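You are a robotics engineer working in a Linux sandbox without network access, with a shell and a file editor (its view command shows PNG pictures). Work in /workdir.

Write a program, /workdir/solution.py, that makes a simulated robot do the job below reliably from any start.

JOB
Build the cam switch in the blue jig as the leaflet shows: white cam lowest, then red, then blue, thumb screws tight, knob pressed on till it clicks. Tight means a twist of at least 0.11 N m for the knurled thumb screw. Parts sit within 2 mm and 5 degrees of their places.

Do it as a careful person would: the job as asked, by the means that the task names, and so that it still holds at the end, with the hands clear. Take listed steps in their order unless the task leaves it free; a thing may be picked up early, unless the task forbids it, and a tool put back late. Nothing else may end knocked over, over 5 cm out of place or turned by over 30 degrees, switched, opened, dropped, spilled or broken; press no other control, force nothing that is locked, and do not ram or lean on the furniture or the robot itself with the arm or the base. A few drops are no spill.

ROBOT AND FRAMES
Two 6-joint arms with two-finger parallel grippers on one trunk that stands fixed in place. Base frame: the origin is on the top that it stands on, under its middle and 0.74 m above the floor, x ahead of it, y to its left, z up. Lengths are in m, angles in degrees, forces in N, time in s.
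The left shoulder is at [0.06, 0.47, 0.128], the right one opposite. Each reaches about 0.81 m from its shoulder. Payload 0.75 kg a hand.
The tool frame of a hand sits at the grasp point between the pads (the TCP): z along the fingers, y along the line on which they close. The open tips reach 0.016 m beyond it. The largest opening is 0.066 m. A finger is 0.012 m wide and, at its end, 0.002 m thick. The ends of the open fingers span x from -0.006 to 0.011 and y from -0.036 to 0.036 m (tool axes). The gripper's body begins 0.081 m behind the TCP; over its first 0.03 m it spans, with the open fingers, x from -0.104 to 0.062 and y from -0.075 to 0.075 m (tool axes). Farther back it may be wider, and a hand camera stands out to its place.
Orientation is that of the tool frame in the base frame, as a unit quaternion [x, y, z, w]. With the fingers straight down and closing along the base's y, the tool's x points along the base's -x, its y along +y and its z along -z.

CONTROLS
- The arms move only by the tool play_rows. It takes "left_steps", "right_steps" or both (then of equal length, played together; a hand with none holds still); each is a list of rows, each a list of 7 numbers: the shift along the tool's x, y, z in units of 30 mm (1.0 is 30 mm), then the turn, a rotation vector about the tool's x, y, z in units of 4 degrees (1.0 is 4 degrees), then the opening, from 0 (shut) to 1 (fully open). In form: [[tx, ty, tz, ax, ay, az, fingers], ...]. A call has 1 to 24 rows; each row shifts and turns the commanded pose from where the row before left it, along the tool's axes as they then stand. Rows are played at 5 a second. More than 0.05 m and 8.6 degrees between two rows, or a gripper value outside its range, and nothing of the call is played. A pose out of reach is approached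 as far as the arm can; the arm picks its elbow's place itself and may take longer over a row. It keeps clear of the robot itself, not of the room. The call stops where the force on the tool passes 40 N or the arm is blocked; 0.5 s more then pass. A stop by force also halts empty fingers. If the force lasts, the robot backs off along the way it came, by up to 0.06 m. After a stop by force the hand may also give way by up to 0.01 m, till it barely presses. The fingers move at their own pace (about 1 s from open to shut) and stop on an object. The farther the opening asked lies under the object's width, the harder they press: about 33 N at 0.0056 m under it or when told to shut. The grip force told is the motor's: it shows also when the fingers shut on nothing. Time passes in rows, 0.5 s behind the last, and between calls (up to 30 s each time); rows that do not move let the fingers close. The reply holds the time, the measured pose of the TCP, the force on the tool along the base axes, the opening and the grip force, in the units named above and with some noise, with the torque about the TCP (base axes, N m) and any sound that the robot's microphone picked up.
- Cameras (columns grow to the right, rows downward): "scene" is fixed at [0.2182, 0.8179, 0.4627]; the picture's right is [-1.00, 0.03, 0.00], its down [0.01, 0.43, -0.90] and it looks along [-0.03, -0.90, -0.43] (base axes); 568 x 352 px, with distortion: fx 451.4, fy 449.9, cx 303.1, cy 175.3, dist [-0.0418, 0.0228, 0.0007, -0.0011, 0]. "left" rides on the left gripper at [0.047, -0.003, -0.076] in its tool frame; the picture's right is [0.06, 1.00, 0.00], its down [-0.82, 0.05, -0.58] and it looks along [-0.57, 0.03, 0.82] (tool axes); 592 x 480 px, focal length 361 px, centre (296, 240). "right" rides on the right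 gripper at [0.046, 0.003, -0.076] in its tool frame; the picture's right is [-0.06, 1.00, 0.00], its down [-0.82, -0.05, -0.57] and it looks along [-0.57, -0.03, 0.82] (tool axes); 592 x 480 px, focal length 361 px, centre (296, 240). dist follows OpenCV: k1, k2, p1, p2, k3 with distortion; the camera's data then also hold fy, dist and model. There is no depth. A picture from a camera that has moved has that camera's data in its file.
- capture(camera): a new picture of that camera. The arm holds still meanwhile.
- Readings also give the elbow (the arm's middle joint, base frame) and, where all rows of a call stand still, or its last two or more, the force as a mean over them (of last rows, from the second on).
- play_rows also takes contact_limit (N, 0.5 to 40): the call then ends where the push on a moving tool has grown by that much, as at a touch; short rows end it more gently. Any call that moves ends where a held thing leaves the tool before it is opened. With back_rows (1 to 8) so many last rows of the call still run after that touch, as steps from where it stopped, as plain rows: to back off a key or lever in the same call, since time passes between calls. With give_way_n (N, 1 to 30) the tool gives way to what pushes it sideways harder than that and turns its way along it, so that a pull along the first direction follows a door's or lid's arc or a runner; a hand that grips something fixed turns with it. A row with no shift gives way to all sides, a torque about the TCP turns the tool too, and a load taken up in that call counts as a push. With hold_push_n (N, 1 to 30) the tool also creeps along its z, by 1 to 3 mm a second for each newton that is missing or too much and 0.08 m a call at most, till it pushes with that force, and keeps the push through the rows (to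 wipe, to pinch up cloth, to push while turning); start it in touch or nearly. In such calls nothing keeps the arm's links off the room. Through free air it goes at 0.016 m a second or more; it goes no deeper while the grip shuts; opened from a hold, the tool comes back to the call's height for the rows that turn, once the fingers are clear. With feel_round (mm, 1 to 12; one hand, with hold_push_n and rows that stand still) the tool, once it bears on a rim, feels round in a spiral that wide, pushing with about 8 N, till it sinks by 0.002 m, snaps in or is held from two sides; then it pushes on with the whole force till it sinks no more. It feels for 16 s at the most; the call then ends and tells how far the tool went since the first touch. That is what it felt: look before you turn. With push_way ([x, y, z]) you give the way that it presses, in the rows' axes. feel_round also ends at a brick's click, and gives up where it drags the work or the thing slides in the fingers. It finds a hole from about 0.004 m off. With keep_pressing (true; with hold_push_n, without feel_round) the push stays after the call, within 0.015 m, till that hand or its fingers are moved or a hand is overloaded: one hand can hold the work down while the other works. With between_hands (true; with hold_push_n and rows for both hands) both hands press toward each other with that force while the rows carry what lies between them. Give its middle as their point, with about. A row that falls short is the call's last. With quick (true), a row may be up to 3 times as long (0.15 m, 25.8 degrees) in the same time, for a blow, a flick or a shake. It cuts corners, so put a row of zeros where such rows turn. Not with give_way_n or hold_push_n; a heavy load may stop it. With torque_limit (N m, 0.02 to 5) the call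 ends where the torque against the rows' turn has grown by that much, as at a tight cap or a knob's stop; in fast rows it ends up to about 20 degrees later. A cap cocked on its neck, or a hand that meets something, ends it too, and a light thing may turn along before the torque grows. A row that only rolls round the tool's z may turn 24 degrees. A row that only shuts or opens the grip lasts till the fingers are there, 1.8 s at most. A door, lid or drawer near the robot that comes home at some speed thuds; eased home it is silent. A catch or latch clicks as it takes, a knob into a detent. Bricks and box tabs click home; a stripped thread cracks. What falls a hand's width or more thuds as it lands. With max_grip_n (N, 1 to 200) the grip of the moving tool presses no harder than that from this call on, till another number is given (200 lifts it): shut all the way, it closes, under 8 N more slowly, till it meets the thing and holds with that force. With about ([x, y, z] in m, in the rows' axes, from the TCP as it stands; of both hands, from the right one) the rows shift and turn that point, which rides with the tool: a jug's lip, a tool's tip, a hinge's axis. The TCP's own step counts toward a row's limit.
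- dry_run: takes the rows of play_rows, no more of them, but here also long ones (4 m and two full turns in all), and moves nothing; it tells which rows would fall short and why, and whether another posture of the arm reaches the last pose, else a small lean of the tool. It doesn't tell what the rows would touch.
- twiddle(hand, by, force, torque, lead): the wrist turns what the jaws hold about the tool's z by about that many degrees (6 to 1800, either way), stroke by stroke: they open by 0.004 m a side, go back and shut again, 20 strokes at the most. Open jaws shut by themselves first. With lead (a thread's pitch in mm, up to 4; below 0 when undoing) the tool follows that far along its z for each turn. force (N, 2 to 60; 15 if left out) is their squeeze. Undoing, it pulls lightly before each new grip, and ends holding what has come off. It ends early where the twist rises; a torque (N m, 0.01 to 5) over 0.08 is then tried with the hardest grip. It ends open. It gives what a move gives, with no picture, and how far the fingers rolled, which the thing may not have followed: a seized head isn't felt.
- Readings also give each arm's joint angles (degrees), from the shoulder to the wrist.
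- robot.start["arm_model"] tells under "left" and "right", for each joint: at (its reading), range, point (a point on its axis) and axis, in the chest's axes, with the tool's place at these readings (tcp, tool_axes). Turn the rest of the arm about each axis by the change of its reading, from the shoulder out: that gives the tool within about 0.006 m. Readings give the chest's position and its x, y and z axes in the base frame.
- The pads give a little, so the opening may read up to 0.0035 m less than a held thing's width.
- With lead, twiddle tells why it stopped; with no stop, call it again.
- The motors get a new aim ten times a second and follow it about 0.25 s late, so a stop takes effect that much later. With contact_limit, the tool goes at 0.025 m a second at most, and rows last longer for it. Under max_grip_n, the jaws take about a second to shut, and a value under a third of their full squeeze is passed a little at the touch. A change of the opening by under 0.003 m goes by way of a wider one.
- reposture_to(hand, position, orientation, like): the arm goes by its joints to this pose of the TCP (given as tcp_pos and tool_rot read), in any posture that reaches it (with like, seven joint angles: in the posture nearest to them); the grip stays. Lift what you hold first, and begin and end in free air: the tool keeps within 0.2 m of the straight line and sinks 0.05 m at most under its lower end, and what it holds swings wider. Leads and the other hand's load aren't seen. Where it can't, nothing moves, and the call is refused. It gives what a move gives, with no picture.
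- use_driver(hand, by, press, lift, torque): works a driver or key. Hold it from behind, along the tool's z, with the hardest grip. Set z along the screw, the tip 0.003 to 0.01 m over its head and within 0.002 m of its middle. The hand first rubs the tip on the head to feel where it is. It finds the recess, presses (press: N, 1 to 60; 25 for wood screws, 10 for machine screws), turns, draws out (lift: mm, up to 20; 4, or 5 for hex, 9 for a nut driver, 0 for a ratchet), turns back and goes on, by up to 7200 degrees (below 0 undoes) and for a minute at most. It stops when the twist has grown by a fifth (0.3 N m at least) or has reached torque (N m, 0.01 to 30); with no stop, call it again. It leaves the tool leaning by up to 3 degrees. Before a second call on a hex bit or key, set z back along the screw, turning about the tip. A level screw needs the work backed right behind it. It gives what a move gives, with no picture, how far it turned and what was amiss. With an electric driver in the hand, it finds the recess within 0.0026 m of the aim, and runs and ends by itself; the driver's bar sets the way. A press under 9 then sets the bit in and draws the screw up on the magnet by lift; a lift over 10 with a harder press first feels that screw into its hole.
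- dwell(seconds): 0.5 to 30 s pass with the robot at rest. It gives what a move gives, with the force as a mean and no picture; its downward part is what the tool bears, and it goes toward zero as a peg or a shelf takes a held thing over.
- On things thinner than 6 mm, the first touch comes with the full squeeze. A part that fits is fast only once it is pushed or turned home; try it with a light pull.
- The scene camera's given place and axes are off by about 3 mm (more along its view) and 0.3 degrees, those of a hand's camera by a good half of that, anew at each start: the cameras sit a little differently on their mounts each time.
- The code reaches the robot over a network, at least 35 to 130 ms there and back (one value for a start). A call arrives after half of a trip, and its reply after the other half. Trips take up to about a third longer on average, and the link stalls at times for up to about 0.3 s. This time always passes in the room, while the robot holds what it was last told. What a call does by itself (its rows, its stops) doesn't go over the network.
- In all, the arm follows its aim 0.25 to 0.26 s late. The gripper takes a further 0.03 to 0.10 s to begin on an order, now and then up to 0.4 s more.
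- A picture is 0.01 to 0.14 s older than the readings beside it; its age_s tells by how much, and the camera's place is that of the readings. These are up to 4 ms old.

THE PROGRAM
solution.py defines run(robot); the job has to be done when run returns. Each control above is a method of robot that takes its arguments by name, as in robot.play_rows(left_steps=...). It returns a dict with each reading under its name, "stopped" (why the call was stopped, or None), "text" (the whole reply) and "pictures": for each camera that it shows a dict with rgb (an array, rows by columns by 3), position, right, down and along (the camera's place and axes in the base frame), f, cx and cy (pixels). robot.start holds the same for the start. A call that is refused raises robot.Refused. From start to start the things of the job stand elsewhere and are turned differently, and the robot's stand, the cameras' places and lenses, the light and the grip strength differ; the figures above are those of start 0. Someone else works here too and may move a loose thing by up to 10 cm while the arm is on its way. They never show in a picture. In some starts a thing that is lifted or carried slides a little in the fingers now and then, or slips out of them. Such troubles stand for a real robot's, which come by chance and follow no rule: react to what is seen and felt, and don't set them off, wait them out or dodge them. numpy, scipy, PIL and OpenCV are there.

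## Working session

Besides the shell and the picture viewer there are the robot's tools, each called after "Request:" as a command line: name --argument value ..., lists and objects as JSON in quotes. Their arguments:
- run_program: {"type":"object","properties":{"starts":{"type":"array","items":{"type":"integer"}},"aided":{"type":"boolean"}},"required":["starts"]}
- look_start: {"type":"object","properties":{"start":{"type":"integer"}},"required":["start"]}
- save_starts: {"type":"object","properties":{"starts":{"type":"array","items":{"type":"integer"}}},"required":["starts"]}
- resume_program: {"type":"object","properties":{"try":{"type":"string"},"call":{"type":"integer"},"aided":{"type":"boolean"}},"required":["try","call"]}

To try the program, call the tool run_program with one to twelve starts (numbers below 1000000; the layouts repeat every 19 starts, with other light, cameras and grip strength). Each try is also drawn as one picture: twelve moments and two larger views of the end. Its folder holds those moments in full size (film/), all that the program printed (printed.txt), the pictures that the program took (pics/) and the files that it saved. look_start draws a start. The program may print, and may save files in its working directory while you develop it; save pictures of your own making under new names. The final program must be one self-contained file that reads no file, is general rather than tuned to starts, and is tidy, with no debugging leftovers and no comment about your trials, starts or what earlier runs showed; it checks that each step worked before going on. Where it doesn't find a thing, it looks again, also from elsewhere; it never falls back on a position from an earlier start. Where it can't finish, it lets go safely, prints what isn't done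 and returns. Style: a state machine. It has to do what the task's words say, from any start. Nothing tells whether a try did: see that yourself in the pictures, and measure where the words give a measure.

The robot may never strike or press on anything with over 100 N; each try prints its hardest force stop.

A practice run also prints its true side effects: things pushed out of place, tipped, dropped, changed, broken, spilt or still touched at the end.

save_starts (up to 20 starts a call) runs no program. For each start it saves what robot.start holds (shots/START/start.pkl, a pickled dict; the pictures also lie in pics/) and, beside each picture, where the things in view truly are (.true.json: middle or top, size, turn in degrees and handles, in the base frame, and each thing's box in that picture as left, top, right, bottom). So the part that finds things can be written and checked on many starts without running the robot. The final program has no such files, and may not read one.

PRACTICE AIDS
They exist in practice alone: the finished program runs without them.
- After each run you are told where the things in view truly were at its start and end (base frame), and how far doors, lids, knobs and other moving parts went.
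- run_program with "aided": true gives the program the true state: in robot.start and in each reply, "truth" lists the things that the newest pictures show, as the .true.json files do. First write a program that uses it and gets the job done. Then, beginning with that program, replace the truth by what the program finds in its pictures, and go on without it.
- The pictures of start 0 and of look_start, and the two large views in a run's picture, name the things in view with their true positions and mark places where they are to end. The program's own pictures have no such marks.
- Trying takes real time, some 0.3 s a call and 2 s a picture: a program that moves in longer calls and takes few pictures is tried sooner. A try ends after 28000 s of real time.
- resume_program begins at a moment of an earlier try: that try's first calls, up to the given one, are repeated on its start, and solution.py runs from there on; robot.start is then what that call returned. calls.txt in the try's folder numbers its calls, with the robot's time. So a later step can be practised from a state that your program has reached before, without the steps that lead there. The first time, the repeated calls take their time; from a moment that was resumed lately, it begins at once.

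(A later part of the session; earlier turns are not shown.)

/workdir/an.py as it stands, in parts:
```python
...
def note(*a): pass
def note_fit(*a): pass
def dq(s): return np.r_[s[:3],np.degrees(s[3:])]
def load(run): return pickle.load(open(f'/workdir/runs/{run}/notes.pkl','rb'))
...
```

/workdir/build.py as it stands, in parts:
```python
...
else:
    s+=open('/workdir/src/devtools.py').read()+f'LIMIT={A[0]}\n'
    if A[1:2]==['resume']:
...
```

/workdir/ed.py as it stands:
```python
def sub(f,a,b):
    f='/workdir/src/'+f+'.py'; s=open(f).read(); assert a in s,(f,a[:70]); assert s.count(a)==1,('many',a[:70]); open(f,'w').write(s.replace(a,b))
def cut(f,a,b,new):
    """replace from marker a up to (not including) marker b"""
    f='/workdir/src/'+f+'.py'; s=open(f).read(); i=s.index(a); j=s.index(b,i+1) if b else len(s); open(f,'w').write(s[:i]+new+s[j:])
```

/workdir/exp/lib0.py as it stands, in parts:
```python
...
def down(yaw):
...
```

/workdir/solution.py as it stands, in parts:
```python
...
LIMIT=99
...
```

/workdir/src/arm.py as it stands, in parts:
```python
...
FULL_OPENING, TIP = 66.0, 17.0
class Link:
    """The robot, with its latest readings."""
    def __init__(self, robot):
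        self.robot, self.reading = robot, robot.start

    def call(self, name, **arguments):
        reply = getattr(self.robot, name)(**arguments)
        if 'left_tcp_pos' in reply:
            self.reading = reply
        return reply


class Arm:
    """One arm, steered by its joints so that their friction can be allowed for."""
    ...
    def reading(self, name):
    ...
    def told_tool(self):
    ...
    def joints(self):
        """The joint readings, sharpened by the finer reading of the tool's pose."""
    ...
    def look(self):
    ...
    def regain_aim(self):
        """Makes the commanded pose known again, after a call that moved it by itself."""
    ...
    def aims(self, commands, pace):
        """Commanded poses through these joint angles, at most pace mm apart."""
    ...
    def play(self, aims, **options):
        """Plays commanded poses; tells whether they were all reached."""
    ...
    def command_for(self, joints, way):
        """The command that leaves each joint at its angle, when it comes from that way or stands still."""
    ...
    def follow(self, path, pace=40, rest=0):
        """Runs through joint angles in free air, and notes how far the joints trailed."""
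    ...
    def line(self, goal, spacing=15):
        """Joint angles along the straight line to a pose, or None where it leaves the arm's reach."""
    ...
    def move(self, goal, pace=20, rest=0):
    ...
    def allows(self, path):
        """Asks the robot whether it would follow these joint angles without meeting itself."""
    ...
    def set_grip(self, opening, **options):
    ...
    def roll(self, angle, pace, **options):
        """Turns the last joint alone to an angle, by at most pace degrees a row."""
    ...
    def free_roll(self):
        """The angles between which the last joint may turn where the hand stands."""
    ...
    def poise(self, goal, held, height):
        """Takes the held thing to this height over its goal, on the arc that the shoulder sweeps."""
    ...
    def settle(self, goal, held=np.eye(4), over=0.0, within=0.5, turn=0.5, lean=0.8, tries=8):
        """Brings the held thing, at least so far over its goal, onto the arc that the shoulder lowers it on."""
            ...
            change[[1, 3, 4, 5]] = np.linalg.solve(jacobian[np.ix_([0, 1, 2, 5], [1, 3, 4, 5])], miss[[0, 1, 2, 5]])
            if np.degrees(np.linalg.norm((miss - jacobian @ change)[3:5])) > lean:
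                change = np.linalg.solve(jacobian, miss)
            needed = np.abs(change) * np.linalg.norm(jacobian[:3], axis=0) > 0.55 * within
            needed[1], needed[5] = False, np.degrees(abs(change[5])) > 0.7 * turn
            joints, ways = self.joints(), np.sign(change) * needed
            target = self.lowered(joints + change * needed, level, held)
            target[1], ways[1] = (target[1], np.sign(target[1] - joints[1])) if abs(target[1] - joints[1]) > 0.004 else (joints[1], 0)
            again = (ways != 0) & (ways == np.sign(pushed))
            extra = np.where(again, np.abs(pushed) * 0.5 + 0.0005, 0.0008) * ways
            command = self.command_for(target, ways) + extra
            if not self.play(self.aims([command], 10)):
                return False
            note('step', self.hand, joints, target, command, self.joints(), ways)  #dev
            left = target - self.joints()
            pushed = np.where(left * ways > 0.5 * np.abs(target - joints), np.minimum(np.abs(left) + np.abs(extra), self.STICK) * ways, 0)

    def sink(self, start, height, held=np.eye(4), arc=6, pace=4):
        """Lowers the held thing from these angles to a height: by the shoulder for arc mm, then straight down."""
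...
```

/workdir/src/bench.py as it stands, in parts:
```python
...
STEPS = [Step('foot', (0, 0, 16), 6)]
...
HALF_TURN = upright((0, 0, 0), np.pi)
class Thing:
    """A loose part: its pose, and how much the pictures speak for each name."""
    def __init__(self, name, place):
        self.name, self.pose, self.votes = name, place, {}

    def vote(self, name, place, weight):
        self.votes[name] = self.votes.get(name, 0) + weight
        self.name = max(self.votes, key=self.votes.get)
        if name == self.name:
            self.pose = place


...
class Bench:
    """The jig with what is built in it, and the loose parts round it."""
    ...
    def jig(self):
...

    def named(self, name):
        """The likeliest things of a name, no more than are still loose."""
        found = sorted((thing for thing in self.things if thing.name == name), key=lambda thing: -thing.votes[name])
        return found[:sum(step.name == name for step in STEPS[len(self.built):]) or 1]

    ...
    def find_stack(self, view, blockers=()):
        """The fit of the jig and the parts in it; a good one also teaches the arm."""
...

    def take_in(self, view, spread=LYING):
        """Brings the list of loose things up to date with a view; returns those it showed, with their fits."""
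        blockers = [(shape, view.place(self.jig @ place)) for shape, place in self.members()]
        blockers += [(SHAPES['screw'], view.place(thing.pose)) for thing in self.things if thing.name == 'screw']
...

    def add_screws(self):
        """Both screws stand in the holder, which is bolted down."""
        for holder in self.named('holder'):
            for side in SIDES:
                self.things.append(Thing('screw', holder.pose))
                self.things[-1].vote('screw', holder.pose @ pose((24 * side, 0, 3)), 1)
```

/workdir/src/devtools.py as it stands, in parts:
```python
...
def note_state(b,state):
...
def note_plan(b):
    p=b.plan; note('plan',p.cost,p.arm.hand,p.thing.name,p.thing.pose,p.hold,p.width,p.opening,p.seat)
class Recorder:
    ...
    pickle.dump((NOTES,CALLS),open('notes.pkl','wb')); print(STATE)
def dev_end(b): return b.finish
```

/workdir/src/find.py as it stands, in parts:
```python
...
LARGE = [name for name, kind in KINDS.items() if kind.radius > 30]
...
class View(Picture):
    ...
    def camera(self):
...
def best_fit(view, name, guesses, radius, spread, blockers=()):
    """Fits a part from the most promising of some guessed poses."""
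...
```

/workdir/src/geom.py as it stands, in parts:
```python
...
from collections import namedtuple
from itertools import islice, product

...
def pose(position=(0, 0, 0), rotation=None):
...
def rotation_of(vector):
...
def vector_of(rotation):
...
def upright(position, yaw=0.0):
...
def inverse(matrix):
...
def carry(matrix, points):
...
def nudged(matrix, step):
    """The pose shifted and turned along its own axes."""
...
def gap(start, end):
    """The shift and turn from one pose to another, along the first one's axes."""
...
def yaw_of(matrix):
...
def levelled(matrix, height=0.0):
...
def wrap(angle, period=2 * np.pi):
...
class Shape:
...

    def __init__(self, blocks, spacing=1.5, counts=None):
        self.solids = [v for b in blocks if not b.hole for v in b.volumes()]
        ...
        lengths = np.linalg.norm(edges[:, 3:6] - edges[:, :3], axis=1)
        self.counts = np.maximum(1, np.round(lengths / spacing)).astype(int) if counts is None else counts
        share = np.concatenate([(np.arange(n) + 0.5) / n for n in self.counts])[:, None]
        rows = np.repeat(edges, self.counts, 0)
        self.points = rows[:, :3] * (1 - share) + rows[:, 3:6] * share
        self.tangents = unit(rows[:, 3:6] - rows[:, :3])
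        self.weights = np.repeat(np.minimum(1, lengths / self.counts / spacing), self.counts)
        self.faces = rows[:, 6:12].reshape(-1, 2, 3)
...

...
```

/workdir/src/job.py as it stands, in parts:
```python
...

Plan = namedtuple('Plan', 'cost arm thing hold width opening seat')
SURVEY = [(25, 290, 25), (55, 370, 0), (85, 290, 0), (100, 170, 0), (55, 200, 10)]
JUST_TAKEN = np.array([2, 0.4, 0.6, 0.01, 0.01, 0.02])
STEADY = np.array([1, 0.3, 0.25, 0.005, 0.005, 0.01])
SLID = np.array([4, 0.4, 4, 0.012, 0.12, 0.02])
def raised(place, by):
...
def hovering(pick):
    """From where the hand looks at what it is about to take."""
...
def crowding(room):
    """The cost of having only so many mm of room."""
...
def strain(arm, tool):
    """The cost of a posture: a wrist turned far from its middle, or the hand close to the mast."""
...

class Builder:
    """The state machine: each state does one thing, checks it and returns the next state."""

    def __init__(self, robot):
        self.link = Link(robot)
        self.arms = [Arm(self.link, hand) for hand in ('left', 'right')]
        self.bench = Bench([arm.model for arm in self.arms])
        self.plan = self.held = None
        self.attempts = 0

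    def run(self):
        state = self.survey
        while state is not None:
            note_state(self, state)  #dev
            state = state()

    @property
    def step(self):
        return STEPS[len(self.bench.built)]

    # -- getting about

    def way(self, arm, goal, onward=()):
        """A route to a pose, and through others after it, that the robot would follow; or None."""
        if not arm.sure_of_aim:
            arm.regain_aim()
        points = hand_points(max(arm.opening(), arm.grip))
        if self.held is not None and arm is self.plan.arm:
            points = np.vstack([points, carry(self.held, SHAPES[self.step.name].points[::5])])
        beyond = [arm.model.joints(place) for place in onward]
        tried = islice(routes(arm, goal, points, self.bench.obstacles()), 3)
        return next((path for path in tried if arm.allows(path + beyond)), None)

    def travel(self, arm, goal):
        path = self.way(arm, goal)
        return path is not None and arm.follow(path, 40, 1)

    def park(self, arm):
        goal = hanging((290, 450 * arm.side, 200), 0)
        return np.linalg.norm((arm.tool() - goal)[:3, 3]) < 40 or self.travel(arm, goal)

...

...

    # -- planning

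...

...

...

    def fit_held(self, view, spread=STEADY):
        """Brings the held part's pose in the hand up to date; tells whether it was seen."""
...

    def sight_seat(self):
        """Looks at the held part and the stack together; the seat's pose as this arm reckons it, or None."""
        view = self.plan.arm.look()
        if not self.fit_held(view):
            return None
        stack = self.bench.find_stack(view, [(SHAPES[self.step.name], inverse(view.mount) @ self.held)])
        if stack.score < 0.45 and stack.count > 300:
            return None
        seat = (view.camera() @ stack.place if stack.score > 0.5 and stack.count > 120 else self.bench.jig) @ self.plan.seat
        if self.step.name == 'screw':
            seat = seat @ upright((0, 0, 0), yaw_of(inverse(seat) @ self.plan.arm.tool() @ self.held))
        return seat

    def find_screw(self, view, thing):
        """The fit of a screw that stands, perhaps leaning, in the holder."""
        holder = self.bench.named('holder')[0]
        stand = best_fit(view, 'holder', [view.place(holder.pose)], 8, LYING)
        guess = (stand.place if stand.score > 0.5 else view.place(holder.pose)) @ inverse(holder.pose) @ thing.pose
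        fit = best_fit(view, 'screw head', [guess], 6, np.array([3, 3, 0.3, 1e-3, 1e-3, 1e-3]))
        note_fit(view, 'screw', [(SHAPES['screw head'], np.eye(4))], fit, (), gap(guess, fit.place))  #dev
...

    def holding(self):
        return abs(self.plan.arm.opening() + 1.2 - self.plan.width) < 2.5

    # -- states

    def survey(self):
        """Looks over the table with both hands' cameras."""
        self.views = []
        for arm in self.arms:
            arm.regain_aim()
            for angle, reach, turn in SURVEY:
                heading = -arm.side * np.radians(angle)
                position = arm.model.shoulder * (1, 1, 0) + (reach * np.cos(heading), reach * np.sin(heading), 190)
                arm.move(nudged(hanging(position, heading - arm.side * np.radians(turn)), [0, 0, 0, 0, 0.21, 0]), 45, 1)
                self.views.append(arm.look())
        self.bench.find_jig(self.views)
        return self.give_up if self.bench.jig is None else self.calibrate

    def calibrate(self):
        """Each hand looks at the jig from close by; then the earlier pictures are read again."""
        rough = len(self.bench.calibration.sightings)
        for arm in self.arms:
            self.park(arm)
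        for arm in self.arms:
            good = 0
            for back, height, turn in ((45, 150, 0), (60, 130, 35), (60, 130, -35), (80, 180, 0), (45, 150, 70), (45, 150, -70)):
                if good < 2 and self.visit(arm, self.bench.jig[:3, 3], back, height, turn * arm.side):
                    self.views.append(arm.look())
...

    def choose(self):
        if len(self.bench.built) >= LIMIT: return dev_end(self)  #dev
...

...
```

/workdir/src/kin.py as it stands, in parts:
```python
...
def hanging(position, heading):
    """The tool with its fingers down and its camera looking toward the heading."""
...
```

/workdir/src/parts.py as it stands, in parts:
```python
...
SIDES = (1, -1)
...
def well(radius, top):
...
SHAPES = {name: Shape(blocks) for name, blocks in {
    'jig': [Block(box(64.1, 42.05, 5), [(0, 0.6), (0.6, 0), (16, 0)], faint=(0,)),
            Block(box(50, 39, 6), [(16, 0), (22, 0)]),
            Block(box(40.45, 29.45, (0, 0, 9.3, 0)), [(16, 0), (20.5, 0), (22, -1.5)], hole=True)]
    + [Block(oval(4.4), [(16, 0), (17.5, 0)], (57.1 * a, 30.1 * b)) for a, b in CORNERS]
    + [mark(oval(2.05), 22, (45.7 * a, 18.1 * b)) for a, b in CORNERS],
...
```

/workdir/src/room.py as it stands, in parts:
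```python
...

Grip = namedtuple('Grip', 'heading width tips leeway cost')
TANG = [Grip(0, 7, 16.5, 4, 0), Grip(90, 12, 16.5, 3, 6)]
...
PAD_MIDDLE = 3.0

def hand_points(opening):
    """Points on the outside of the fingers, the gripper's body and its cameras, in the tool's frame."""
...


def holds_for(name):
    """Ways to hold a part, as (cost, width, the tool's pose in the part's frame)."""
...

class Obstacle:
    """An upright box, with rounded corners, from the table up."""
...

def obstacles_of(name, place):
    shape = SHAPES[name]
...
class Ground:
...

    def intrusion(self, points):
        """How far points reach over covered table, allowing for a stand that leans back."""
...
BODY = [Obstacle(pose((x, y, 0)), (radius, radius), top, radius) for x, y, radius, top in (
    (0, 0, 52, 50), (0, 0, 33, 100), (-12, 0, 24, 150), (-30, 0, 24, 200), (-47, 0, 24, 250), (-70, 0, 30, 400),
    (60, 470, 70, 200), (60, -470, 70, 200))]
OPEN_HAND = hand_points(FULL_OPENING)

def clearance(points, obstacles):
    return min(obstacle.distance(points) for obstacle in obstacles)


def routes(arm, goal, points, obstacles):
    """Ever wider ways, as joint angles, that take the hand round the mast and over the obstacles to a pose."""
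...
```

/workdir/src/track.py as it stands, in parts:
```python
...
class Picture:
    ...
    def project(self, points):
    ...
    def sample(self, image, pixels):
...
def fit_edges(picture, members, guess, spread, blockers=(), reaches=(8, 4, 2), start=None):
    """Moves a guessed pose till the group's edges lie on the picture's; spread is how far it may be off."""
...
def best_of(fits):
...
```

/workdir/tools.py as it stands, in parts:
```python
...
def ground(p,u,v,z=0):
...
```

```bash
cd /workdir && export OMP_NUM_THREADS=1 && cat > _a.py <<'E'
from an import *
np.set_printoptions(precision=2)
N,C=load('019_start5'); k=0
for n in N:
    if n[1]==17 and n[0] in('align',) and n[2]<182:
        if n[3]=='settle': print('miss',dq(n[6]),round(n[7],1),end=' ')
        if n[3]=='step': j,t,c,a,w=n[5:]; print('want',np.degrees(t-j),'cmd-j',np.degrees(c-j),'got',np.degrees(a-j))
print(np.degrees(j))
for m in [n for n in N if n[3]=='map'][:2]: print(np.degrees(m[7][1][1]))
E
python _a.py
```

```text
miss [ 1.29  0.84  0.    0.26 -0.1   0.  ] 7.3 miss [ 1.29  0.84  0.    0.26 -0.1   0.  ] 7.3 want [ 0.    0.    0.   -0.2  -0.21  0.  ] cmd-j [-0.04 -1.02 -0.14 -0.42 -0.69  0.1 ] got [-0.05 -0.05  0.12 -0.25 -0.26  0.01]
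miss [-0.55  0.4   0.    0.11  0.19  0.1 ] 7.1 want [0.   0.   0.   0.12 0.   0.  ] cmd-j [-0.04 -1.02 -0.14  0.26 -0.27  0.1 ] got [ 0.   -0.02  0.01 -0.12 -0.04  0.22]
miss [-1.2   0.37  0.    0.1   0.32  0.33] 7.1 want [0.   0.   0.   0.24 0.   0.  ] cmd-j [-0.04 -1.02 -0.14  0.46 -0.27  0.1 ] got [-0.    0.01  0.01  0.   -0.    0.  ]
miss [-1.19  0.39  0.    0.1   0.32  0.33] 7.0 want [0.   0.   0.   0.24 0.   0.  ] cmd-j [-0.04 -1.02 -0.14  0.46 -0.27  0.1 ] got [ 0.01 -0.01  0.02  0.    0.01  0.  ]
miss [-1.09  0.5   0.    0.12  0.32  0.33] 7.1 want [0.   0.   0.   0.22 0.   0.  ] cmd-j [-0.04 -1.02 -0.14  0.45 -0.27  0.1 ] got [ 0.    0.    0.08  0.   -0.11  0.  ]
miss [-1.1   0.25  0.    0.04  0.33  0.33] 6.6 want [0.   0.   0.   0.21 0.   0.  ] cmd-j [-0.04 -1.02 -0.14  0.44 -0.27  0.1 ] got [-0.    0.01  0.01  0.   -0.    0.  ]
miss [-1.1   0.27  0.    0.04  0.33  0.33] 6.5 want [0.   0.   0.   0.21 0.   0.  ] cmd-j [-0.04 -1.02 -0.14  0.44 -0.27  0.1 ] got [-0.01  0.    0.02 -0.   -0.06 -0.  ]
miss [-1.21  0.05  0.   -0.01  0.35  0.33] 6.4 want [0.   0.   0.   0.22 0.   0.  ] cmd-j [-0.04 -1.02 -0.14  0.45 -0.27  0.1 ] got [ 0.01  0.01  0.01  0.   -0.    0.  ]
miss [-1.1   0.07  0.   -0.01  0.34  0.32] 6.3 miss [-1.16  0.15  0.   -0.    0.22  0.  ] 6.5 miss [-1.16  0.15  0.   -0.    0.22  0.  ] 6.5 want [0.   0.   0.   0.22 0.   0.  ] cmd-j [-0.04 -1.02 -0.14  0.36 -0.27  0.1 ] got [ 0.01 -0.01  0.02  0.    0.01  0.  ]
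miss [-1.06  0.26  0.    0.02  0.22 -0.  ] 6.5 want [0.   0.   0.   0.21 0.   0.  ] cmd-j [-0.04 -1.02 -0.14  0.43 -0.27  0.1 ] got [0. 0. 0. 0. 0. 0.]
miss [-1.06  0.26  0.    0.02  0.22 -0.  ] 6.5 [77.33 23.13 59.17 -0.5  95.06 32.55]
[[-0.22  0.22 -0.17 -0.02  0.07 -0.37]
 [ 0.22  1.49  0.37  0.18  0.41  0.02]]
[[-0.12  0.26 -0.12 -0.05  0.06 -0.27]
 [ 0.19  1.64  0.43  0.18  0.39  0.  ]]
```

```bash
cd /workdir && export OMP_NUM_THREADS=1
python - <<'E'
from ed import *
# settle: keep pushing a stuck joint
sub('arm',"""            again = (ways != 0) & (ways == np.sign(pushed))
            extra = np.where(again, np.abs(pushed) * 0.5 + 0.0005, 0.0008) * ways
""","""            extra = (np.maximum(pushed * ways, 0) + 0.0008) * ways
""")
sub('arm',"""            pushed = np.where(left * ways > 0.5 * np.abs(target - joints), np.minimum(np.abs(left) + np.abs(extra), self.STICK) * ways, 0)
""","""            stuck = left * ways > 0.5 * np.abs(target - joints)
            pushed = np.clip(extra + 0.25 * left, -0.012, 0.012) * stuck
""")
sub('arm',"""        self.robot, self.reading = robot, robot.start
""","""        self.robot, self.reading, self.sounds = robot, robot.start, ''
""")
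sub('arm',"""            self.reading = reply
""","""            self.reading = reply
        self.sounds += str(reply.get('heard') or '')
""")
# silhouettes block by block
sub('geom',"def __init__(self, blocks, spacing=1.5, counts=None):","def __init__(self, blocks, spacing=1.5):")
sub('geom',"""        self.counts = np.maximum(1, np.round(lengths / spacing)).astype(int) if counts is None else counts
        share = np.concatenate([(np.arange(n) + 0.5) / n for n in self.counts])[:, None]
        rows = np.repeat(edges, self.counts, 0)
""","""        counts = np.maximum(1, np.round(lengths / spacing)).astype(int)
        share = np.concatenate([(np.arange(n) + 0.5) / n for n in counts])[:, None]
        rows = np.repeat(edges, counts, 0)
""")
sub('geom',"np.repeat(np.minimum(1, lengths / self.counts / spacing), self.counts)","np.repeat(np.minimum(1, lengths / counts / spacing), counts)")
# grips with skew
cut('room',"Grip = namedtuple","ROUND = ","""Grip = namedtuple('Grip', 'heading width tips leeway skew cost')
TANG = [Grip(0, 7, 16.5, 4, 13, 0), Grip(90, 12, 16.5, 3, 0, 6)]
GRIPS = {
    'foot': [Grip(0, 58, 9, 10, 0, 0), Grip(90, 58, 9.5, 10, 0, 4)],
    'deck': [Grip(0, 58, 6, 10, 0, 0), Grip(90, 58, 6, 10, 0, 4)],
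    'housing': [Grip(0, 58, 4, 10, 0, 0), Grip(90, 58, 4, 10, 0, 4)],
    'plate': [Grip(0, 58, 2.5, 10, 0, 0), Grip(90, 58, 2.5, 10, 0, 4)],
    'bridge': [Grip(0, 24, 6, 3.5, 0, 0), Grip(90, 10, 6, 9, 28, 4)],
    'white cam': TANG, 'red cam': TANG, 'blue cam': TANG,
    'star wheel': [Grip(0, 7, 31, 4, 13, 0), Grip(90, 12, 31, 3, 0, 6)],
    'dial ring': [Grip(heading, 41, 2.5, 0, 0, 0) for heading in range(0, 180, 15)],
    'knob': [Grip(90, 12.4, 14.5, 9, 25, 0), Grip(0, 40, 14.5, 0, 0, 8)],
    'screw': [Grip(heading, 15.6, 90, 0, 0, 0) for heading in range(0, 180, 30)],
}
""")
cut('room',"def holds_for","class Obstacle",'''def holding_at(point, heading, tilt):
    """The tool's pose with the ends of its pads at a point."""
    return nudged(hanging(point, np.radians(heading)), [0, 0, 0, 0, np.radians(tilt), 0]) @ pose((-PAD_MIDDLE, 0, 4 - TIP))


def pad_height(tips, tilt):
    """How high the pads' ends are when the fingertips reach down to this height."""
    return tips + 4 * np.cos(np.radians(tilt)) + max(0.0, 6 * abs(np.sin(np.radians(tilt))) - 1.2)


def holds_for(name):
    """Ways to hold a part; a skew one turns the part square as the fingers shut."""
    for grip, flip, tilt in product(GRIPS[name], (0, 180), (0, 15, -15, 30, -30, -45)):
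        if abs(tilt) > 30 and name in LARGE:
            continue
        heading = grip.heading + flip
        ways = [(0, 0, 0)] + [(side * grip.leeway, 0, 8) for side in SIDES if grip.leeway]
        ways += [(0, side * grip.skew * share, 8 + 10 * share) for side in SIDES for share in (0.5, 1) if grip.skew * share > 10]
        for offset, skew, cost in ways:
            point = carry(upright((0, 0, 0), np.radians(heading)), (-offset, 0, pad_height(grip.tips, tilt)))
            yield Hold(grip.cost + cost + abs(tilt) / 2, grip.width,
                       holding_at(point, heading + skew, tilt), holding_at(point, heading, tilt))


''')
sub('room',"Grip = namedtuple('Grip', 'heading width tips leeway skew cost')\n","Grip = namedtuple('Grip', 'heading width tips leeway skew cost')\nHold = namedtuple('Hold', 'cost width taking keeping')\n")
sub('room',"OPEN_HAND = hand_points","TABLE = Obstacle(np.eye(4), (2000, 2000), 0)\nOPEN_HAND = hand_points")
sub('room',"for obstacle in obstacles)\n                            for place","for obstacle in obstacles + [TABLE])\n                            for place")
sub('room',"""    def intrusion(self""","""    def is_bare(self, point):
        column, row = np.round((point[:2] - self.CORNER) / self.CELL).astype(int)
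        return self.green[row - 8:row + 9, column - 8:column + 9].mean() > 0.95

    def intrusion(self""")
sub('bench',"self.name, self.pose, self.votes = name, place, {}","self.name, self.pose, self.votes, self.misses = name, place, {}, 0")
sub('bench',"""            self.pose = place
""","""            self.pose, self.misses = place, 0
""")
cut('bench',"    def named(self","    def obstacles",'''    def wanted(self, name):
        return sum(step.name == name for step in STEPS[len(self.built):])

    def named(self, name):
        """The likeliest things of a name, no more than are still loose."""
        found = [thing for thing in self.things if thing.name == name and thing.misses < 2]
        return sorted(found, key=lambda thing: -thing.votes[name])[:self.wanted(name) or 1]

    def lacks(self, name):
        return len(self.named(name)) < self.wanted(name)

    def expect(self, name, place):
        """Notes a thing that should be at a place."""
        self.things.append(Thing(name, place))
        self.things[-1].vote(name, place, 1)

''')
cut('bench',"    def add_screws",None,'''    def add_screws(self):
        """Both screws stand in the holder, which is bolted down."""
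        for holder, side in product(self.named('holder'), SIDES):
            self.expect('screw', holder.pose @ pose((24 * side, 0, 3)))
''')
sub('bench',"    def take_in(self",'''    def find_top(self, view, stack, blockers):
        """The jig's pose as the front plate has it: the layers under it have some play."""
        members = self.members()
        top = [(SHAPES[name], place) for name, place in self.built if name in ('star wheel', 'plate', 'dial ring')]
        blockers = list(blockers) + [(shape, stack.place @ place) for shape, place in members if shape is SHAPES['screw']]
        fit = best_of(fit_edges(view, top, stack.place, np.array([1.5, 1.5, 0.3, 0.002, 0.002, 0.04]), blockers, (6, 3, 2),
                                stack.place @ upright((0, 0, 0), turn)) for turn in (0, 0.04, -0.04))
        note_fit(view, 'top', top, fit, blockers, gap(stack.place, fit.place))  #dev
        return fit if fit.score > 0.5 and fit.count > 60 else stack

    def take_in(self''')
E
python - <<'E'
s=open('/workdir/src/job.py').read()
i=s.index("class Builder")
head=s[:i].replace("Plan = namedtuple('Plan', 'cost arm thing hold width opening seat')","Plan = namedtuple('Plan', 'cost arm thing hold opening seat')").replace("JUST_TAKEN =","SPOTS = [np.array([x, y, 0.0]) for x in (10, 150, 290) for y in (-330, -210, -90, 90, 210, 330)]\nHEAD_WIDTH = 15.6\nJUST_TAKEN =")
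body='''class Builder:
    """The state machine: each state does one thing, checks it and returns the next state."""

    def __init__(self, robot):
        self.link = Link(robot)
        self.arms = [Arm(self.link, hand) for hand in ('left', 'right')]
        self.bench = Bench([arm.model for arm in self.arms])
        self.views, self.failed = [], []
        self.plan = self.held = self.target = self.seat = self.centre = None
        self.last_seen = np.array([150.0, 0.0, 0.0])
        self.attempts = self.hitches = 0
        self.sought = False

    def run(self):
        state = self.survey
        while state is not None:
            note_state(self, state)  #dev
            try:
                state = state()
            except self.link.robot.Refused:
                note('refused', traceback.format_exc()[-300:])  #dev
                state = self.after_refusal(state)

    def after_refusal(self, state):
        self.attempts += 1
        for arm in self.arms:
            arm.sure_of_aim = False
        if state in (self.give_up, self.finish):
            return None
        return self.give_up if self.attempts > 12 or not self.bench.things else self.choose if self.held is None else self.mend

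    @property
    def step(self):
        return STEPS[len(self.bench.built)]

    # -- getting about

    def way(self, arm, goal, onward=()):
        """A route to a pose, and through others after it, that the robot would follow; or None."""
        if not arm.sure_of_aim:
            arm.regain_aim()
        points = hand_points(max(arm.opening(), arm.grip))
        if self.held is not None and arm is self.plan.arm:
            points = np.vstack([points, carry(self.held, SHAPES[self.step.name].points[::5])])
        beyond = [arm.model.joints(place) for place in onward]
        if any(joints is None for joints in beyond):
            return None
        tried = islice(routes(arm, goal, points, self.bench.obstacles()), 3)
        return next((path for path in tried if arm.allows(path + beyond)), None)

    def travel(self, arm, goal):
        path = self.way(arm, goal)
        return path is not None and arm.follow(path, 40, 1)

    def park(self, arm):
        goal = hanging((290, 450 * arm.side, 200), 0)
        return np.linalg.norm((arm.tool() - goal)[:3, 3]) < 40 or self.travel(arm, goal) or (
            arm.move(raised(arm.tool(), 30), 10) and self.travel(arm, goal))

    def make_way(self, arm):
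        for other in self.arms:
            if other is not arm:
                self.park(other)

    def visit(self, arm, point, back=45, height=150, turn=0):
        """Takes a hand to where its camera has a point in view; tells whether it got there."""
        toward = point - arm.model.shoulder
        heading = np.arctan2(toward[1], toward[0]) + np.radians(turn)
        return self.travel(arm, hanging((point[0], point[1], height), heading) @ pose((back, 0, 0)))

    def view_of(self, point, turn=0):
        """A view of a point from the nearer hand that gets there, or None."""
        for arm in sorted(self.arms, key=lambda arm: np.linalg.norm(point - arm.model.shoulder)):
            self.make_way(arm)
            if any(self.visit(arm, point, back, 140 + point[2] / 2, turn) for back in (45, 80, 115)):
                return arm.look()
        return None

    # -- planning

    def room_at(self, pick, thing, opening):
        return clearance(carry(pick, hand_points(opening)), self.bench.obstacles(thing) + BODY)

    def plans(self, thing):
        """Ways to take a thing and to set it in its seat."""
        step, around = self.step, self.bench.obstacles(thing) + BODY
        standing = BODY + [obstacle for name, place in self.bench.built if name == 'screw'
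                           for obstacle in obstacles_of(name, self.bench.jig @ place)]
        turns = {'foot': (0,), 'screw': range(0, 360, 45)}.get(step.name, (0, 180))
        hemmed_later = min(np.linalg.norm((thing.pose - self.bench.jig)[:2, 3]), 130) / 4
        for arm, hold in product(self.arms, holds_for(step.name)):
            pick = thing.pose @ hold.taking
            if any(arm.model.joints(place) is None for place in (pick, hovering(pick), raised(pick, 65))):
                continue
            openings = [min(hold.width + spare, FULL_OPENING) for spare in ((12, 7) if hold.taking is hold.keeping else (15, 12))]
            rooms = [crowding(clearance(carry(pick, hand_points(opening)), around)) + 3 * k
                     for k, opening in enumerate(openings)]
            cost = hold.cost + min(rooms) + strain(arm, pick) + np.linalg.norm(pick[:3, 3] - arm.model.shoulder) / 40
            cost += min(30, self.bench.ground.intrusion(carry(pick, OPEN_HAND)) / 2) + hemmed_later
            cost += 25 * sum(np.abs(gap(pick, other) / (15, 15, 15, 0.2, 0.2, 0.2)).max() < 1 for other in self.failed)
            for turn in turns:
                seat = upright(step.seat, np.radians(turn))
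                put = self.bench.jig @ seat @ hold.keeping
                if cost < 200 and all(arm.model.joints(raised(put, by)) is not None for by in (0, step.mouth + 30)):
                    extra = 2 * strain(arm, put) + crowding(clearance(carry(put, hand_points(hold.width + 8)), standing))
                    yield Plan(cost + extra, arm, thing, hold, openings[int(np.argmin(rooms))], seat)

    def first_feasible(self, plans):
        """The cheapest plan that the robot would follow; each pose is asked about only once."""
        answers = {}

        def reachable(arm, *poses):
            key = (arm.hand, poses[-1].round(2).tobytes())
            if key not in answers:
                self.make_way(arm)
                answers[key] = self.way(arm, poses[0], poses[1:]) is not None
            return answers[key]

        for plan in sorted(plans, key=lambda plan: plan.cost):
            pick, put = plan.thing.pose @ plan.hold.taking, self.bench.jig @ plan.seat @ plan.hold.keeping
            if len(answers) > 150:
                break
            if (reachable(plan.arm, hovering(pick), raised(pick, 17), pick)
                    and reachable(plan.arm, raised(put, self.step.mouth + 25), put)):
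                return plan
        return None

    def free_places(self, arm):
        """Poses of the tool that stand the held part on bare table, the handiest first."""
        obstacles, found = self.bench.obstacles() + BODY, []
        points = np.vstack([OPEN_HAND, carry(self.held, SHAPES[self.step.name].points[::5])])
        for x, y, turn in product(range(60, 340, 35), range(-330, 340, 35), np.radians(range(0, 360, 60))):
            tool = upright((x, y, 0), turn) @ inverse(self.held)
            if self.bench.ground.is_bare(np.array([x, y])) and arm.model.joints(tool) is not None:
                placed = carry(tool, points)
                cost = np.linalg.norm((tool - arm.tool())[:2, 3]) / 15 + strain(arm, tool) + self.bench.ground.intrusion(placed)
                found.append((cost + 2 * max(0.0, 25 - clearance(placed, obstacles)), tool))
        return [tool for _, tool in sorted(found, key=lambda entry: entry[0])[:25]]

    # -- seeing

'''
a=s.index("    def fit_held"); b=s.index("    def sight_seat")
body+=s[a:b]
body+='''    def sight_seat(self):
        """Looks at the held part and the stack together; the seat's pose as this arm reckons it, or None."""
        view = self.plan.arm.look()
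        if not self.holding() or not self.fit_held(view):
            return None
        blockers = [(SHAPES[self.step.name], inverse(view.mount) @ self.held)]
        stack = self.bench.find_stack(view, blockers)
        if stack.score < 0.35 and stack.count > 300:
            return None
        if stack.score < 0.42 or stack.count < 120:
            stack.place = view.place(self.bench.jig)
        if not self.bench.wanted('plate'):
            stack = self.bench.find_top(view, stack, blockers)
        seat = view.camera() @ stack.place @ self.plan.seat
        if self.step.name == 'screw':
            seat = seat @ upright((0, 0, 0), yaw_of(inverse(seat) @ self.plan.arm.tool() @ self.held))
        return seat

'''
a=s.index("    def find_screw"); b=s.index("    def holding")
body+=s[a:b]
body+='''    def holding(self):
        return abs(self.plan.arm.opening() + 1.2 - self.plan.hold.width) < 2.5

    def is_seated(self, view):
        """Whether a view shows the part in its seat."""
        name = self.step.name
        members, covering = [(SHAPES[name], np.eye(4))], [(SHAPES[name], view.place(self.bench.jig @ self.plan.seat))]
        stack = self.bench.find_stack(view, covering)
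        if stack.score < 0.42:
            stack.place = view.place(self.bench.jig)
        base = (stack if self.bench.wanted('plate') else self.bench.find_top(view, stack, covering)).place
        guess = base @ self.plan.seat
        if name == 'bridge':
            pixels = view.project(carry(guess, list(product(np.linspace(-2.8, 2.8, 7), np.linspace(-5, 5, 9), [12.8]))))
            share = view.sample((view.colours['copper'] | view.colours['glare']).astype(np.float32), pixels).mean()
            note('copper', 100 * share)  #dev
            return share > 0.7
        blockers, lean = [(shape, base @ place) for shape, place in self.bench.members()], 0.002 if name == 'screw' else 0.03
        fit = best_of(fit_edges(view, members, guess, np.array([0.5, 0.5, 5, lean, lean, 0.08]), blockers, (5, 3, 2),
                                guess @ pose((0, 0, by))) for by in (0, 3, 6, 10, 14))
        off = gap(guess, fit.place)
        note_fit(view, 'placed', members, fit, blockers, off)  #dev
        return fit.score > 0.42 and abs(off[2] - 0.3) < 3

    # -- states: finding

'''
a=s.index("    def survey"); b=s.index("    def choose")
body+=s[a:b].replace("        self.views = []\n","")
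body+='''    def seek(self):
        """Looks for the part that is due: round where it was last, then all over the table."""
        self.sought, name = True, self.step.name
        spots = sorted(SPOTS, key=lambda spot: np.linalg.norm(spot - self.last_seen))
        for spot, turn in [(self.last_seen * (1, 1, 0), turn) for turn in (0, 55, -55)] + [(spot, 0) for spot in spots]:
            view = self.view_of(spot, turn)
            if view is not None:
                self.bench.take_in(view)
                if not self.bench.lacks(name):
                    break
        return self.choose

    def choose(self):
        if len(self.bench.built) >= LIMIT: return dev_end(self)  #dev
        if len(self.bench.built) == len(STEPS):
            return self.finish
        if self.bench.lacks(self.step.name) and not self.sought:
            return self.seek
        self.attempts += 1
        if self.attempts > 12:
            return self.give_up
        things = self.bench.named(self.step.name)
        plan = self.first_feasible([plan for thing in things for plan in self.plans(thing)])
        if plan is None:
            self.last_seen = things[0].pose[:3, 3] if things else self.last_seen
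            return self.give_up if self.sought else self.seek
        self.plan, self.last_seen, self.sought, self.hitches = plan, plan.thing.pose[:3, 3], False, 0
        note_plan(self)  #dev
        return self.approach

    # -- states: taking

    def approach(self):
        """Looks at the part from above, and goes on if it lies as planned."""
        arm, thing = self.plan.arm, self.plan.thing
        arm.grip, before = FULL_OPENING, thing.pose
        pick = before @ self.plan.hold.taking
        room = self.room_at(pick, thing, self.plan.opening)
        self.make_way(arm)
        if not (thing.name in LARGE and self.travel(arm, hovering(pick) @ pose((18, 0, 0))) or self.travel(arm, hovering(pick))):
            self.failed.append(pick)
            return self.choose
        view = arm.look()
        shown = self.bench.take_in(view)
        fit = self.find_screw(view, thing) if thing.name == 'screw' else shown.get(thing)
        if fit is None or fit.score < 0.4 or thing.name != self.step.name:
            thing.misses += 1
            self.failed.append(pick)
            return self.choose
        place = view.camera() @ fit.place
        self.target = place if thing.name == 'screw' else levelled(place, place[2, 3])
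        if abs(wrap(yaw_of(place) - yaw_of(before))) > np.pi / 2 and thing.name != 'foot':
            self.target = self.target @ HALF_TURN
        off = gap(before, self.target)
        hemmed = self.room_at(self.target @ self.plan.hold.taking, thing, self.plan.opening) < min(room - 2, 3)
        moved = np.linalg.norm(off[:2]) > 12 or abs(off[5]) > 0.15 or hemmed
        return self.choose if moved and thing.name != 'screw' else self.grasp

    def grasp(self):
        arm, hold, shape = self.plan.arm, self.plan.hold, SHAPES[self.step.name]
        clear = min(shape.high[2] + TIP - hold.taking[2, 3], 14) + 4
        arm.grip = self.plan.opening
        if not arm.poise(self.target @ hold.taking, np.eye(4), clear + 2):
            return self.let_go
        view = arm.look()
        if self.step.name == 'screw':
            fit = best_fit(view, 'screw head', [view.place(self.target)], 3, np.array([3, 3, 0.5, 1e-3, 1e-3, 1e-3]))
        else:
            fit = best_fit(view, self.step.name, [view.place(self.target)], 3, np.array([3, 3, 0.7, 0.006, 0.006, 0.05]))
        note_fit(view, 'near', [(shape, np.eye(4))], fit, (), gap(view.place(self.target), fit.place))  #dev
        if fit.score < 0.4:
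            return self.let_go
        self.target = view.camera() @ fit.place
        pick = self.target @ hold.taking
        arm.settle(pick, over=clear - 3, within=1.1, turn=1.5, lean=1.2, tries=4)
        if not arm.settle(pick, within=2.2, turn=5, lean=3, tries=0):
            return self.let_go
        start = arm.joints()
        arm.sink(start, pick[2, 3], arc=clear + 8, pace=6)
        over = arm.tool()[2, 3] - pick[2, 3]
        if over > 1.2:
            arm.sink(start, pick[2, 3] - min(over, 3), arc=clear + 8)
        if arm.tool()[2, 3] - pick[2, 3] > 4:
            return self.let_go
        held, nominal = inverse(arm.tool()) @ self.target, inverse(hold.keeping)
        tipped = vector_of(held[:3, :3] @ nominal[:3, :3].T)[1]
        self.held = pose((held[0, 3], 0, held[2, 3]), rotation_of(Y * tipped) @ nominal[:3, :3])
        arm.set_grip(0, max_grip_n=200)
        note('grip', arm.opening(), arm.reading('gripper_force'), gap(nominal, held))  #dev
        return self.lift if self.holding() else self.let_go

    def lift(self):
        arm = self.plan.arm
        self.bench.things.remove(self.plan.thing)
        height = 55 if self.step.name == 'screw' else 25
        arm.move(self.target @ pose((0, 0, height)) @ inverse(self.target) @ arm.tool(), 12, 1)
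        return self.bring if self.holding() and self.fit_held(arm.look(), JUST_TAKEN) else self.mend

    def let_go(self):
        """Leaves the part where it lies, to try another way."""
        arm = self.plan.arm
        self.failed.append(self.target @ self.plan.hold.taking)
        self.held = None
        arm.set_grip(self.plan.opening)
        arm.move(hovering(arm.tool()), 10)
        return self.choose

    # -- states: placing

    def bring(self):
        arm = self.plan.arm
        over = raised(self.bench.jig @ self.plan.seat, self.step.mouth + 22)
        seat = self.sight_seat() if self.travel(arm, over @ inverse(self.held)) else None
        if seat is None or not arm.poise(raised(seat, self.step.mouth - 1), self.held, 10):
            return self.mend
        return self.align

    def align(self):
        """Looks and corrects till the part hangs over its seat; after misses it aims a little aside."""
        arm = self.plan.arm
        aside = 0.9 * (self.hitches > 1) * np.array([np.cos(2.4 * self.hitches), np.sin(2.4 * self.hitches), 0])
        for _ in range(5):
            self.seat = self.sight_seat()
            if self.seat is None:
                return self.mend
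            goal = raised(self.seat, self.step.mouth - 1) @ pose(aside)
            if arm.settle(goal, self.held, 2.5, 0.65, 0.8, 1.0, 0):
                break
            arm.settle(goal, self.held, 4)
        return self.insert if self.holding() and arm.settle(goal, self.held, 0, 2, 3, 3, 0) else self.mend

    def insert(self):
        """Lowers the part in small steps, and backs off if it stops short of its seat."""
        arm, step = self.plan.arm, self.step
        start, level = arm.joints(), self.seat[2, 3]
        lowest = carry(inverse(self.held), [(-3, 0, TIP), (9, 0, TIP)])[:, 2].min()
        floor = {'bridge': step.mouth - lowest, 'screw': 9, 'knob': 5}.get(step.name, 0)
        arc = (arm.tool() @ self.held)[2, 3] - level - step.mouth + 3
        depths = np.linspace(step.mouth - 3, floor - 2.5, int((step.mouth - floor) / 5) + 2)
        self.link.sounds = ''
        for depth in np.r_[depths[:-1][:3], depths[4:-1:2], depths[-1]]:
            arm.sink(start, level + depth, self.held, arc)
            height = (arm.tool() @ self.held)[2, 3] - level
            if height > depth + 4.5 or not self.holding():
                break
        note('inserted', height, floor)  #dev
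        if not self.holding():
            return self.mend
        if height < floor + 2.5:
            return self.press if step.name == 'knob' else self.release
        self.hitches += 1
        arm.move(raised(arm.tool(), step.mouth + 8 - height), 8)
        if self.hitches > 6 or not arm.poise(raised(self.seat, step.mouth - 1), self.held, 10):
            return self.mend
        return self.align

    def press(self):
        """Presses the knob on till it clicks."""
        arm = self.plan.arm
        for force in (22, 28, 30):
            if 'snap' not in self.link.sounds and 'click' not in self.link.sounds:
                arm.play([arm.aim] * 12, hold_push_n=force)
                arm.aim, arm.sure_of_aim = arm.told_tool(), False
                note('press', self.link.sounds, (arm.tool() @ self.held)[2, 3])  #dev
        return self.release

    def withdraw(self, opening):
        """Opens the fingers and takes the hand up to where it sees what it held."""
        arm = self.plan.arm
        if arm.sure_of_aim:
            arm.play(arm.aims([arm.command_for(arm.joints(), np.zeros(6))], 5))
        arm.set_grip(opening, max_grip_n=200)
        self.held = None
        arm.move(raised(arm.tool(), 26), 8)
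        arm.grip = FULL_OPENING
        for back in (40, 20, 0):
            path = arm.line(raised(arm.tool(), 28) @ pose((back, 0, 0)))
            if path and arm.allows(path):
                arm.follow(path, 15, 1)
                break

    def release(self):
        self.withdraw(self.plan.hold.width + (6 if self.step.name == 'screw' else 8))
        return self.reach_head if self.step.name == 'screw' else self.check

    def check(self):
        """Counts the part as built if a picture shows it in its seat."""
        seat = self.bench.jig @ self.plan.seat
        views = chain([self.plan.arm.look()], (self.view_of(seat[:3, 3], turn) for turn in (45, -45)))
        if any(view is not None and self.is_seated(view) for view in views):
            self.bench.built.append((self.step.name, self.plan.seat))
            self.attempts, self.failed = 0, []
            return self.choose
        self.last_seen = seat[:3, 3]
        return self.reach_head if self.step.name == 'screw' else self.choose

    # -- states: tightening

    def reach_head(self):
        """Sets a hand's fingers, straight down, round the head of the screw that stands in its hole."""
        self.attempts += 1
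        seat, plans = upright(self.step.seat), []
        for arm, heading in product(self.arms, np.radians(range(0, 360, 20))):
            hold = hanging((0, 0, 92 + TIP), heading)
            tool = self.bench.jig @ seat @ hold
            if all(arm.model.joints(raised(tool, by)) is not None for by in (0, 40)):
                cost = strain(arm, tool) - min(clearance(carry(tool, OPEN_HAND), BODY), 70) / 4 + 6 * (arm is not self.plan.arm)
                plans.append(Plan(cost, arm, None, Hold(0, HEAD_WIDTH, hold, hold), HEAD_WIDTH + 6, seat))
        for self.plan in sorted(plans, key=lambda plan: plan.cost) if self.attempts < 12 else ():
            arm, tool = self.plan.arm, self.bench.jig @ seat @ self.plan.hold.taking
            self.make_way(arm)
            if self.way(arm, raised(tool, 36), [tool]) is not None and self.travel(arm, raised(tool, 36)):
                break
        else:
            return self.give_up
        arm.grip = self.plan.opening
        arm.poise(tool, np.eye(4), 25)
        view = arm.look()
        stack = self.bench.find_stack(view)
        tool = (view.camera() @ stack.place if stack.score > 0.42 else self.bench.jig) @ seat @ self.plan.hold.taking
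        arm.settle(tool, over=19, within=0.7, turn=3, lean=1.2)
        start = arm.joints()
        for by in (12, 5, 0):
            arm.sink(start, tool[2, 3] + by, arc=12)
            if arm.tool()[2, 3] > tool[2, 3] + by + 4.5:
                self.withdraw(self.plan.opening)
                return self.reach_head
        self.target = pose(tool[:3, 3], arm.tool()[:3, :3])
        return self.tighten

    def stroke(self, low, high, squeeze, torque, pace):
        """Takes the screw's head anew and turns it; tells whether it resisted with that torque."""
        arm = self.plan.arm
        arm.set_grip(HEAD_WIDTH + 5)
        if not arm.sure_of_aim:
            arm.regain_aim()
        arm.roll(low, 23)
        miss = (arm.model.joints(self.target) - arm.joints())[:5]
        self.centre += np.clip(0.4 * miss, -0.003, 0.003) * (np.abs(miss) > 0.002)
        arm.play(arm.aims([np.r_[self.centre, low]], 5))
        arm.set_grip(0, max_grip_n=squeeze)
        held = self.holding()
        arm.roll(high, pace, torque_limit=torque)
        note('stroke', squeeze, torque, np.degrees(arm.joints()[5] - low), (arm.tool() - self.target)[:3, 3], arm.opening(), arm.reading('wrist_torque')[2], (self.link.reading['stopped'] or '')[30:55])  #dev
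        return held and 'torque' in (self.link.reading['stopped'] or '')

    def tighten(self):
        """Runs the screw down with a light grip, then turns it home with the hardest."""
        arm = self.plan.arm
        low, high = arm.free_roll()
        self.centre = arm.command_for(arm.model.joints(self.target), np.zeros(6))[:5]
        note('range', np.degrees(low), np.degrees(high))  #dev
        first = max(low, (low + high) / 2 - 0.5)
        last = min(high, first + 1.0)
        tight, turned = False, 0.0
        while not tight and turned < 22 * np.pi:
            turned += max(high - low, 0.5)
            if self.stroke(low, high, 15, 0.06, 18) or turned > 15 * np.pi:
                for _ in range(2):
                    self.stroke(first, last, 200, 0.18, 4)
                tight = self.stroke(first, last, 200, 0.12, 2.5)
        self.withdraw(HEAD_WIDTH + 5)
        return self.check if tight else self.reach_head

    # -- states: when something is amiss

    def mend(self):
        """After a hitch on the way: goes on if the part is still held well."""
        arm = self.plan.arm
        self.hitches += 1
        self.last_seen = (arm.tool() @ self.held)[:3, 3]
        arm.set_grip(0)
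        if abs(arm.opening() - self.plan.hold.width) > 0.5 * self.plan.hold.width:
            self.held, arm.grip = None, FULL_OPENING
            arm.move(raised(arm.tool(), 30), 10)
            return self.choose
        arm.move(raised(arm.tool(), 10), 8, 1)
        if self.hitches < 6 and self.holding() and self.fit_held(arm.look(), SLID):
            return self.bring
        return self.set_down if self.hitches > 1 else self.mend

    def put_on_table(self):
        """Stands the held part on a free spot; tells whether it did."""
        arm = self.plan.arm
        for tool in self.free_places(arm):
            if self.way(arm, raised(tool, 30), [tool]) is not None and self.travel(arm, raised(tool, 30)):
                start = arm.joints()
                for by in (14, 7, 2, -2):
                    arm.sink(start, tool[2, 3] + by, arc=0)
                    if arm.tool()[2, 3] > tool[2, 3] + by + 3.5:
                        break
                self.last_seen = (tool @ self.held)[:3, 3]
                self.bench.expect(self.step.name, tool @ self.held)
                self.withdraw(arm.opening() + 12)
                return True
        return False

    def set_down(self):
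        """Puts the part down, to take it anew."""
        self.failed.append(self.target @ self.plan.hold.taking)
        return self.choose if self.put_on_table() else self.give_up

    def give_up(self):
        print('Not done:', ', '.join(step.name for step in STEPS[len(self.bench.built):]))
        if self.held is not None and not self.put_on_table():
            self.withdraw(FULL_OPENING)
        return self.finish

    def finish(self):
        for arm in self.arms:
            self.park(arm)
        return None


def run(robot):
    Builder(robot).run()
'''
open('/workdir/src/job.py','w').write(head+body)
from ed import *
sub('geom',"from itertools import islice, product","from itertools import chain, islice, product")
sub('job',"((12, 7) if hold.taking is hold.keeping else (15, 12))","((12, 7) if np.allclose(hold.taking, hold.keeping) else (15, 12))")
sub('devtools',"p.thing.pose,p.hold,p.width,p.opening,p.seat)","p.thing.pose,p.hold.taking,p.hold.width,p.opening,p.seat,p.hold.cost)")
sub('devtools',"def dev_end(b): return b.finish\n","""def dev_end(b):
    B=b.bench; out=[]
    for k,s in enumerate(STEPS):
        B.built=[(x.name,upright(x.seat)) for x in STEPS[:k]]; c=len(CALLS); t=time.process_time()
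        p=b.first_feasible([p for t_ in B.named(s.name) for p in b.plans(t_)])
        if p is None: out.append(f'{s.name}:NONE{[t_.pose[:2,3].round().tolist() for t_ in B.named(s.name)]}/{len(CALLS)-c}')
        else:
            note('feas',k,p.cost,p.arm.hand,p.thing.pose,p.hold,len(CALLS)-c,time.process_time()-t); B.things.remove(p.thing)
            if p.cost>75 or len(CALLS)-c>30: out.append(f'{s.name}{p.thing.pose[:2,3].round().tolist()}:{p.cost:.0f}/{len(CALLS)-c}')
    print(*out); B.built=[]
    return None
""")
E
python build.py 99; cat > _a.py <<'E'
from an import *
import time
for n in GRIPS: print(n,len(list(holds_for(n))),end='; ')
t=time.time(); [hand_points(30) for _ in range(100)]; print((time.time()-t)*10,'ms',len(OPEN_HAND))
E
python _a.py
```

```text
1916 lines
foot 60; deck 60; housing 60; plate 60; bridge 120; white cam 96; red cam 96; blue cam 96; star wheel 96; dial ring 144; knob 96; screw 72; 1.0355591773986816 ms 641
```

```bash
cd /workdir && export OMP_NUM_THREADS=1 && python - <<'E'
from ed import *
cut('job',"    def plans(self, thing)","    def first_feasible",'''    def plans_with(self, cost, arm, thing, hold):
        """Plans that take a thing in this way, one for each way round that it fits its seat."""
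        step, pick = self.step, thing.pose @ hold.taking
        if any(arm.model.joints(place) is None for place in (pick, hovering(pick), raised(pick, 65))):
            return
        spares = (12, 7) if np.allclose(hold.taking, hold.keeping) else (15, 12)
        openings = [min(hold.width + spare, FULL_OPENING) for spare in spares]
        rooms = [crowding(self.room_at(pick, thing, opening)) + 3 * k for k, opening in enumerate(openings)]
        cost += min(rooms) + strain(arm, pick) + min(30, self.bench.ground.intrusion(carry(pick, OPEN_HAND)) / 2)
        cost += 25 * sum(np.abs(gap(pick, other) / (15, 15, 15, 0.2, 0.2, 0.2)).max() < 1 for other in self.failed)
        standing = BODY + [obstacle for name, place in self.bench.built if name == 'screw'
                           for obstacle in obstacles_of(name, self.bench.jig @ place)]
        for turn in {'foot': (0,), 'screw': range(0, 360, 45)}.get(step.name, (0, 180)):
            seat = upright(step.seat, np.radians(turn))
            put = self.bench.jig @ seat @ hold.keeping
            if cost < 200 and all(arm.model.joints(raised(put, by)) is not None for by in (0, step.mouth + 30)):
                extra = 2 * strain(arm, put) + crowding(clearance(carry(put, hand_points(hold.width + 8)), standing))
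                yield Plan(cost + extra, arm, thing, hold, openings[int(np.argmin(rooms))], seat)

    def plans(self, things):
        """Ways to take one of these things, the cheapest first; those that the growing stack hems in go early."""
        options, waiting = [], []
        for arm, thing, hold in product(self.arms, things, holds_for(self.step.name)):
            reach, from_jig = (np.linalg.norm(thing.pose[:2, 3] - point[:2]) for point in (arm.model.shoulder, self.bench.jig[:3, 3]))
            options.append((hold.cost + reach / 40 + min(from_jig, 130) / 4, arm, thing, hold))
        for option in sorted(options, key=lambda option: option[0]):
            while waiting and waiting[0].cost < option[0] + 5:
                yield waiting.pop(0)
            waiting = sorted(waiting + list(self.plans_with(*option)), key=lambda plan: plan.cost)
        yield from waiting

''')
sub('job',"""        for plan in sorted(plans, key=lambda plan: plan.cost):
            pick, put""","""        for plan in plans:
            pick, put""")
sub('job',"self.first_feasible([plan for thing in things for plan in self.plans(thing)])","self.first_feasible(self.plans(things))")
sub('devtools',"[p for t_ in B.named(s.name) for p in b.plans(t_)]","b.plans(B.named(s.name))")
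sub('devtools',"    for k,s in enumerate(STEPS):\n","    for k,s in list(enumerate(STEPS))[len(B.built):]:\n")
sub('devtools',"p.cost>75","p.cost>90")
sub('room',"def hand_points(opening):","@lru_cache(maxsize=64)\ndef hand_points(opening):")
sub('geom',"from itertools","from functools import lru_cache\nfrom itertools")
E
python build.py 1
```

```text
1925 lines
```

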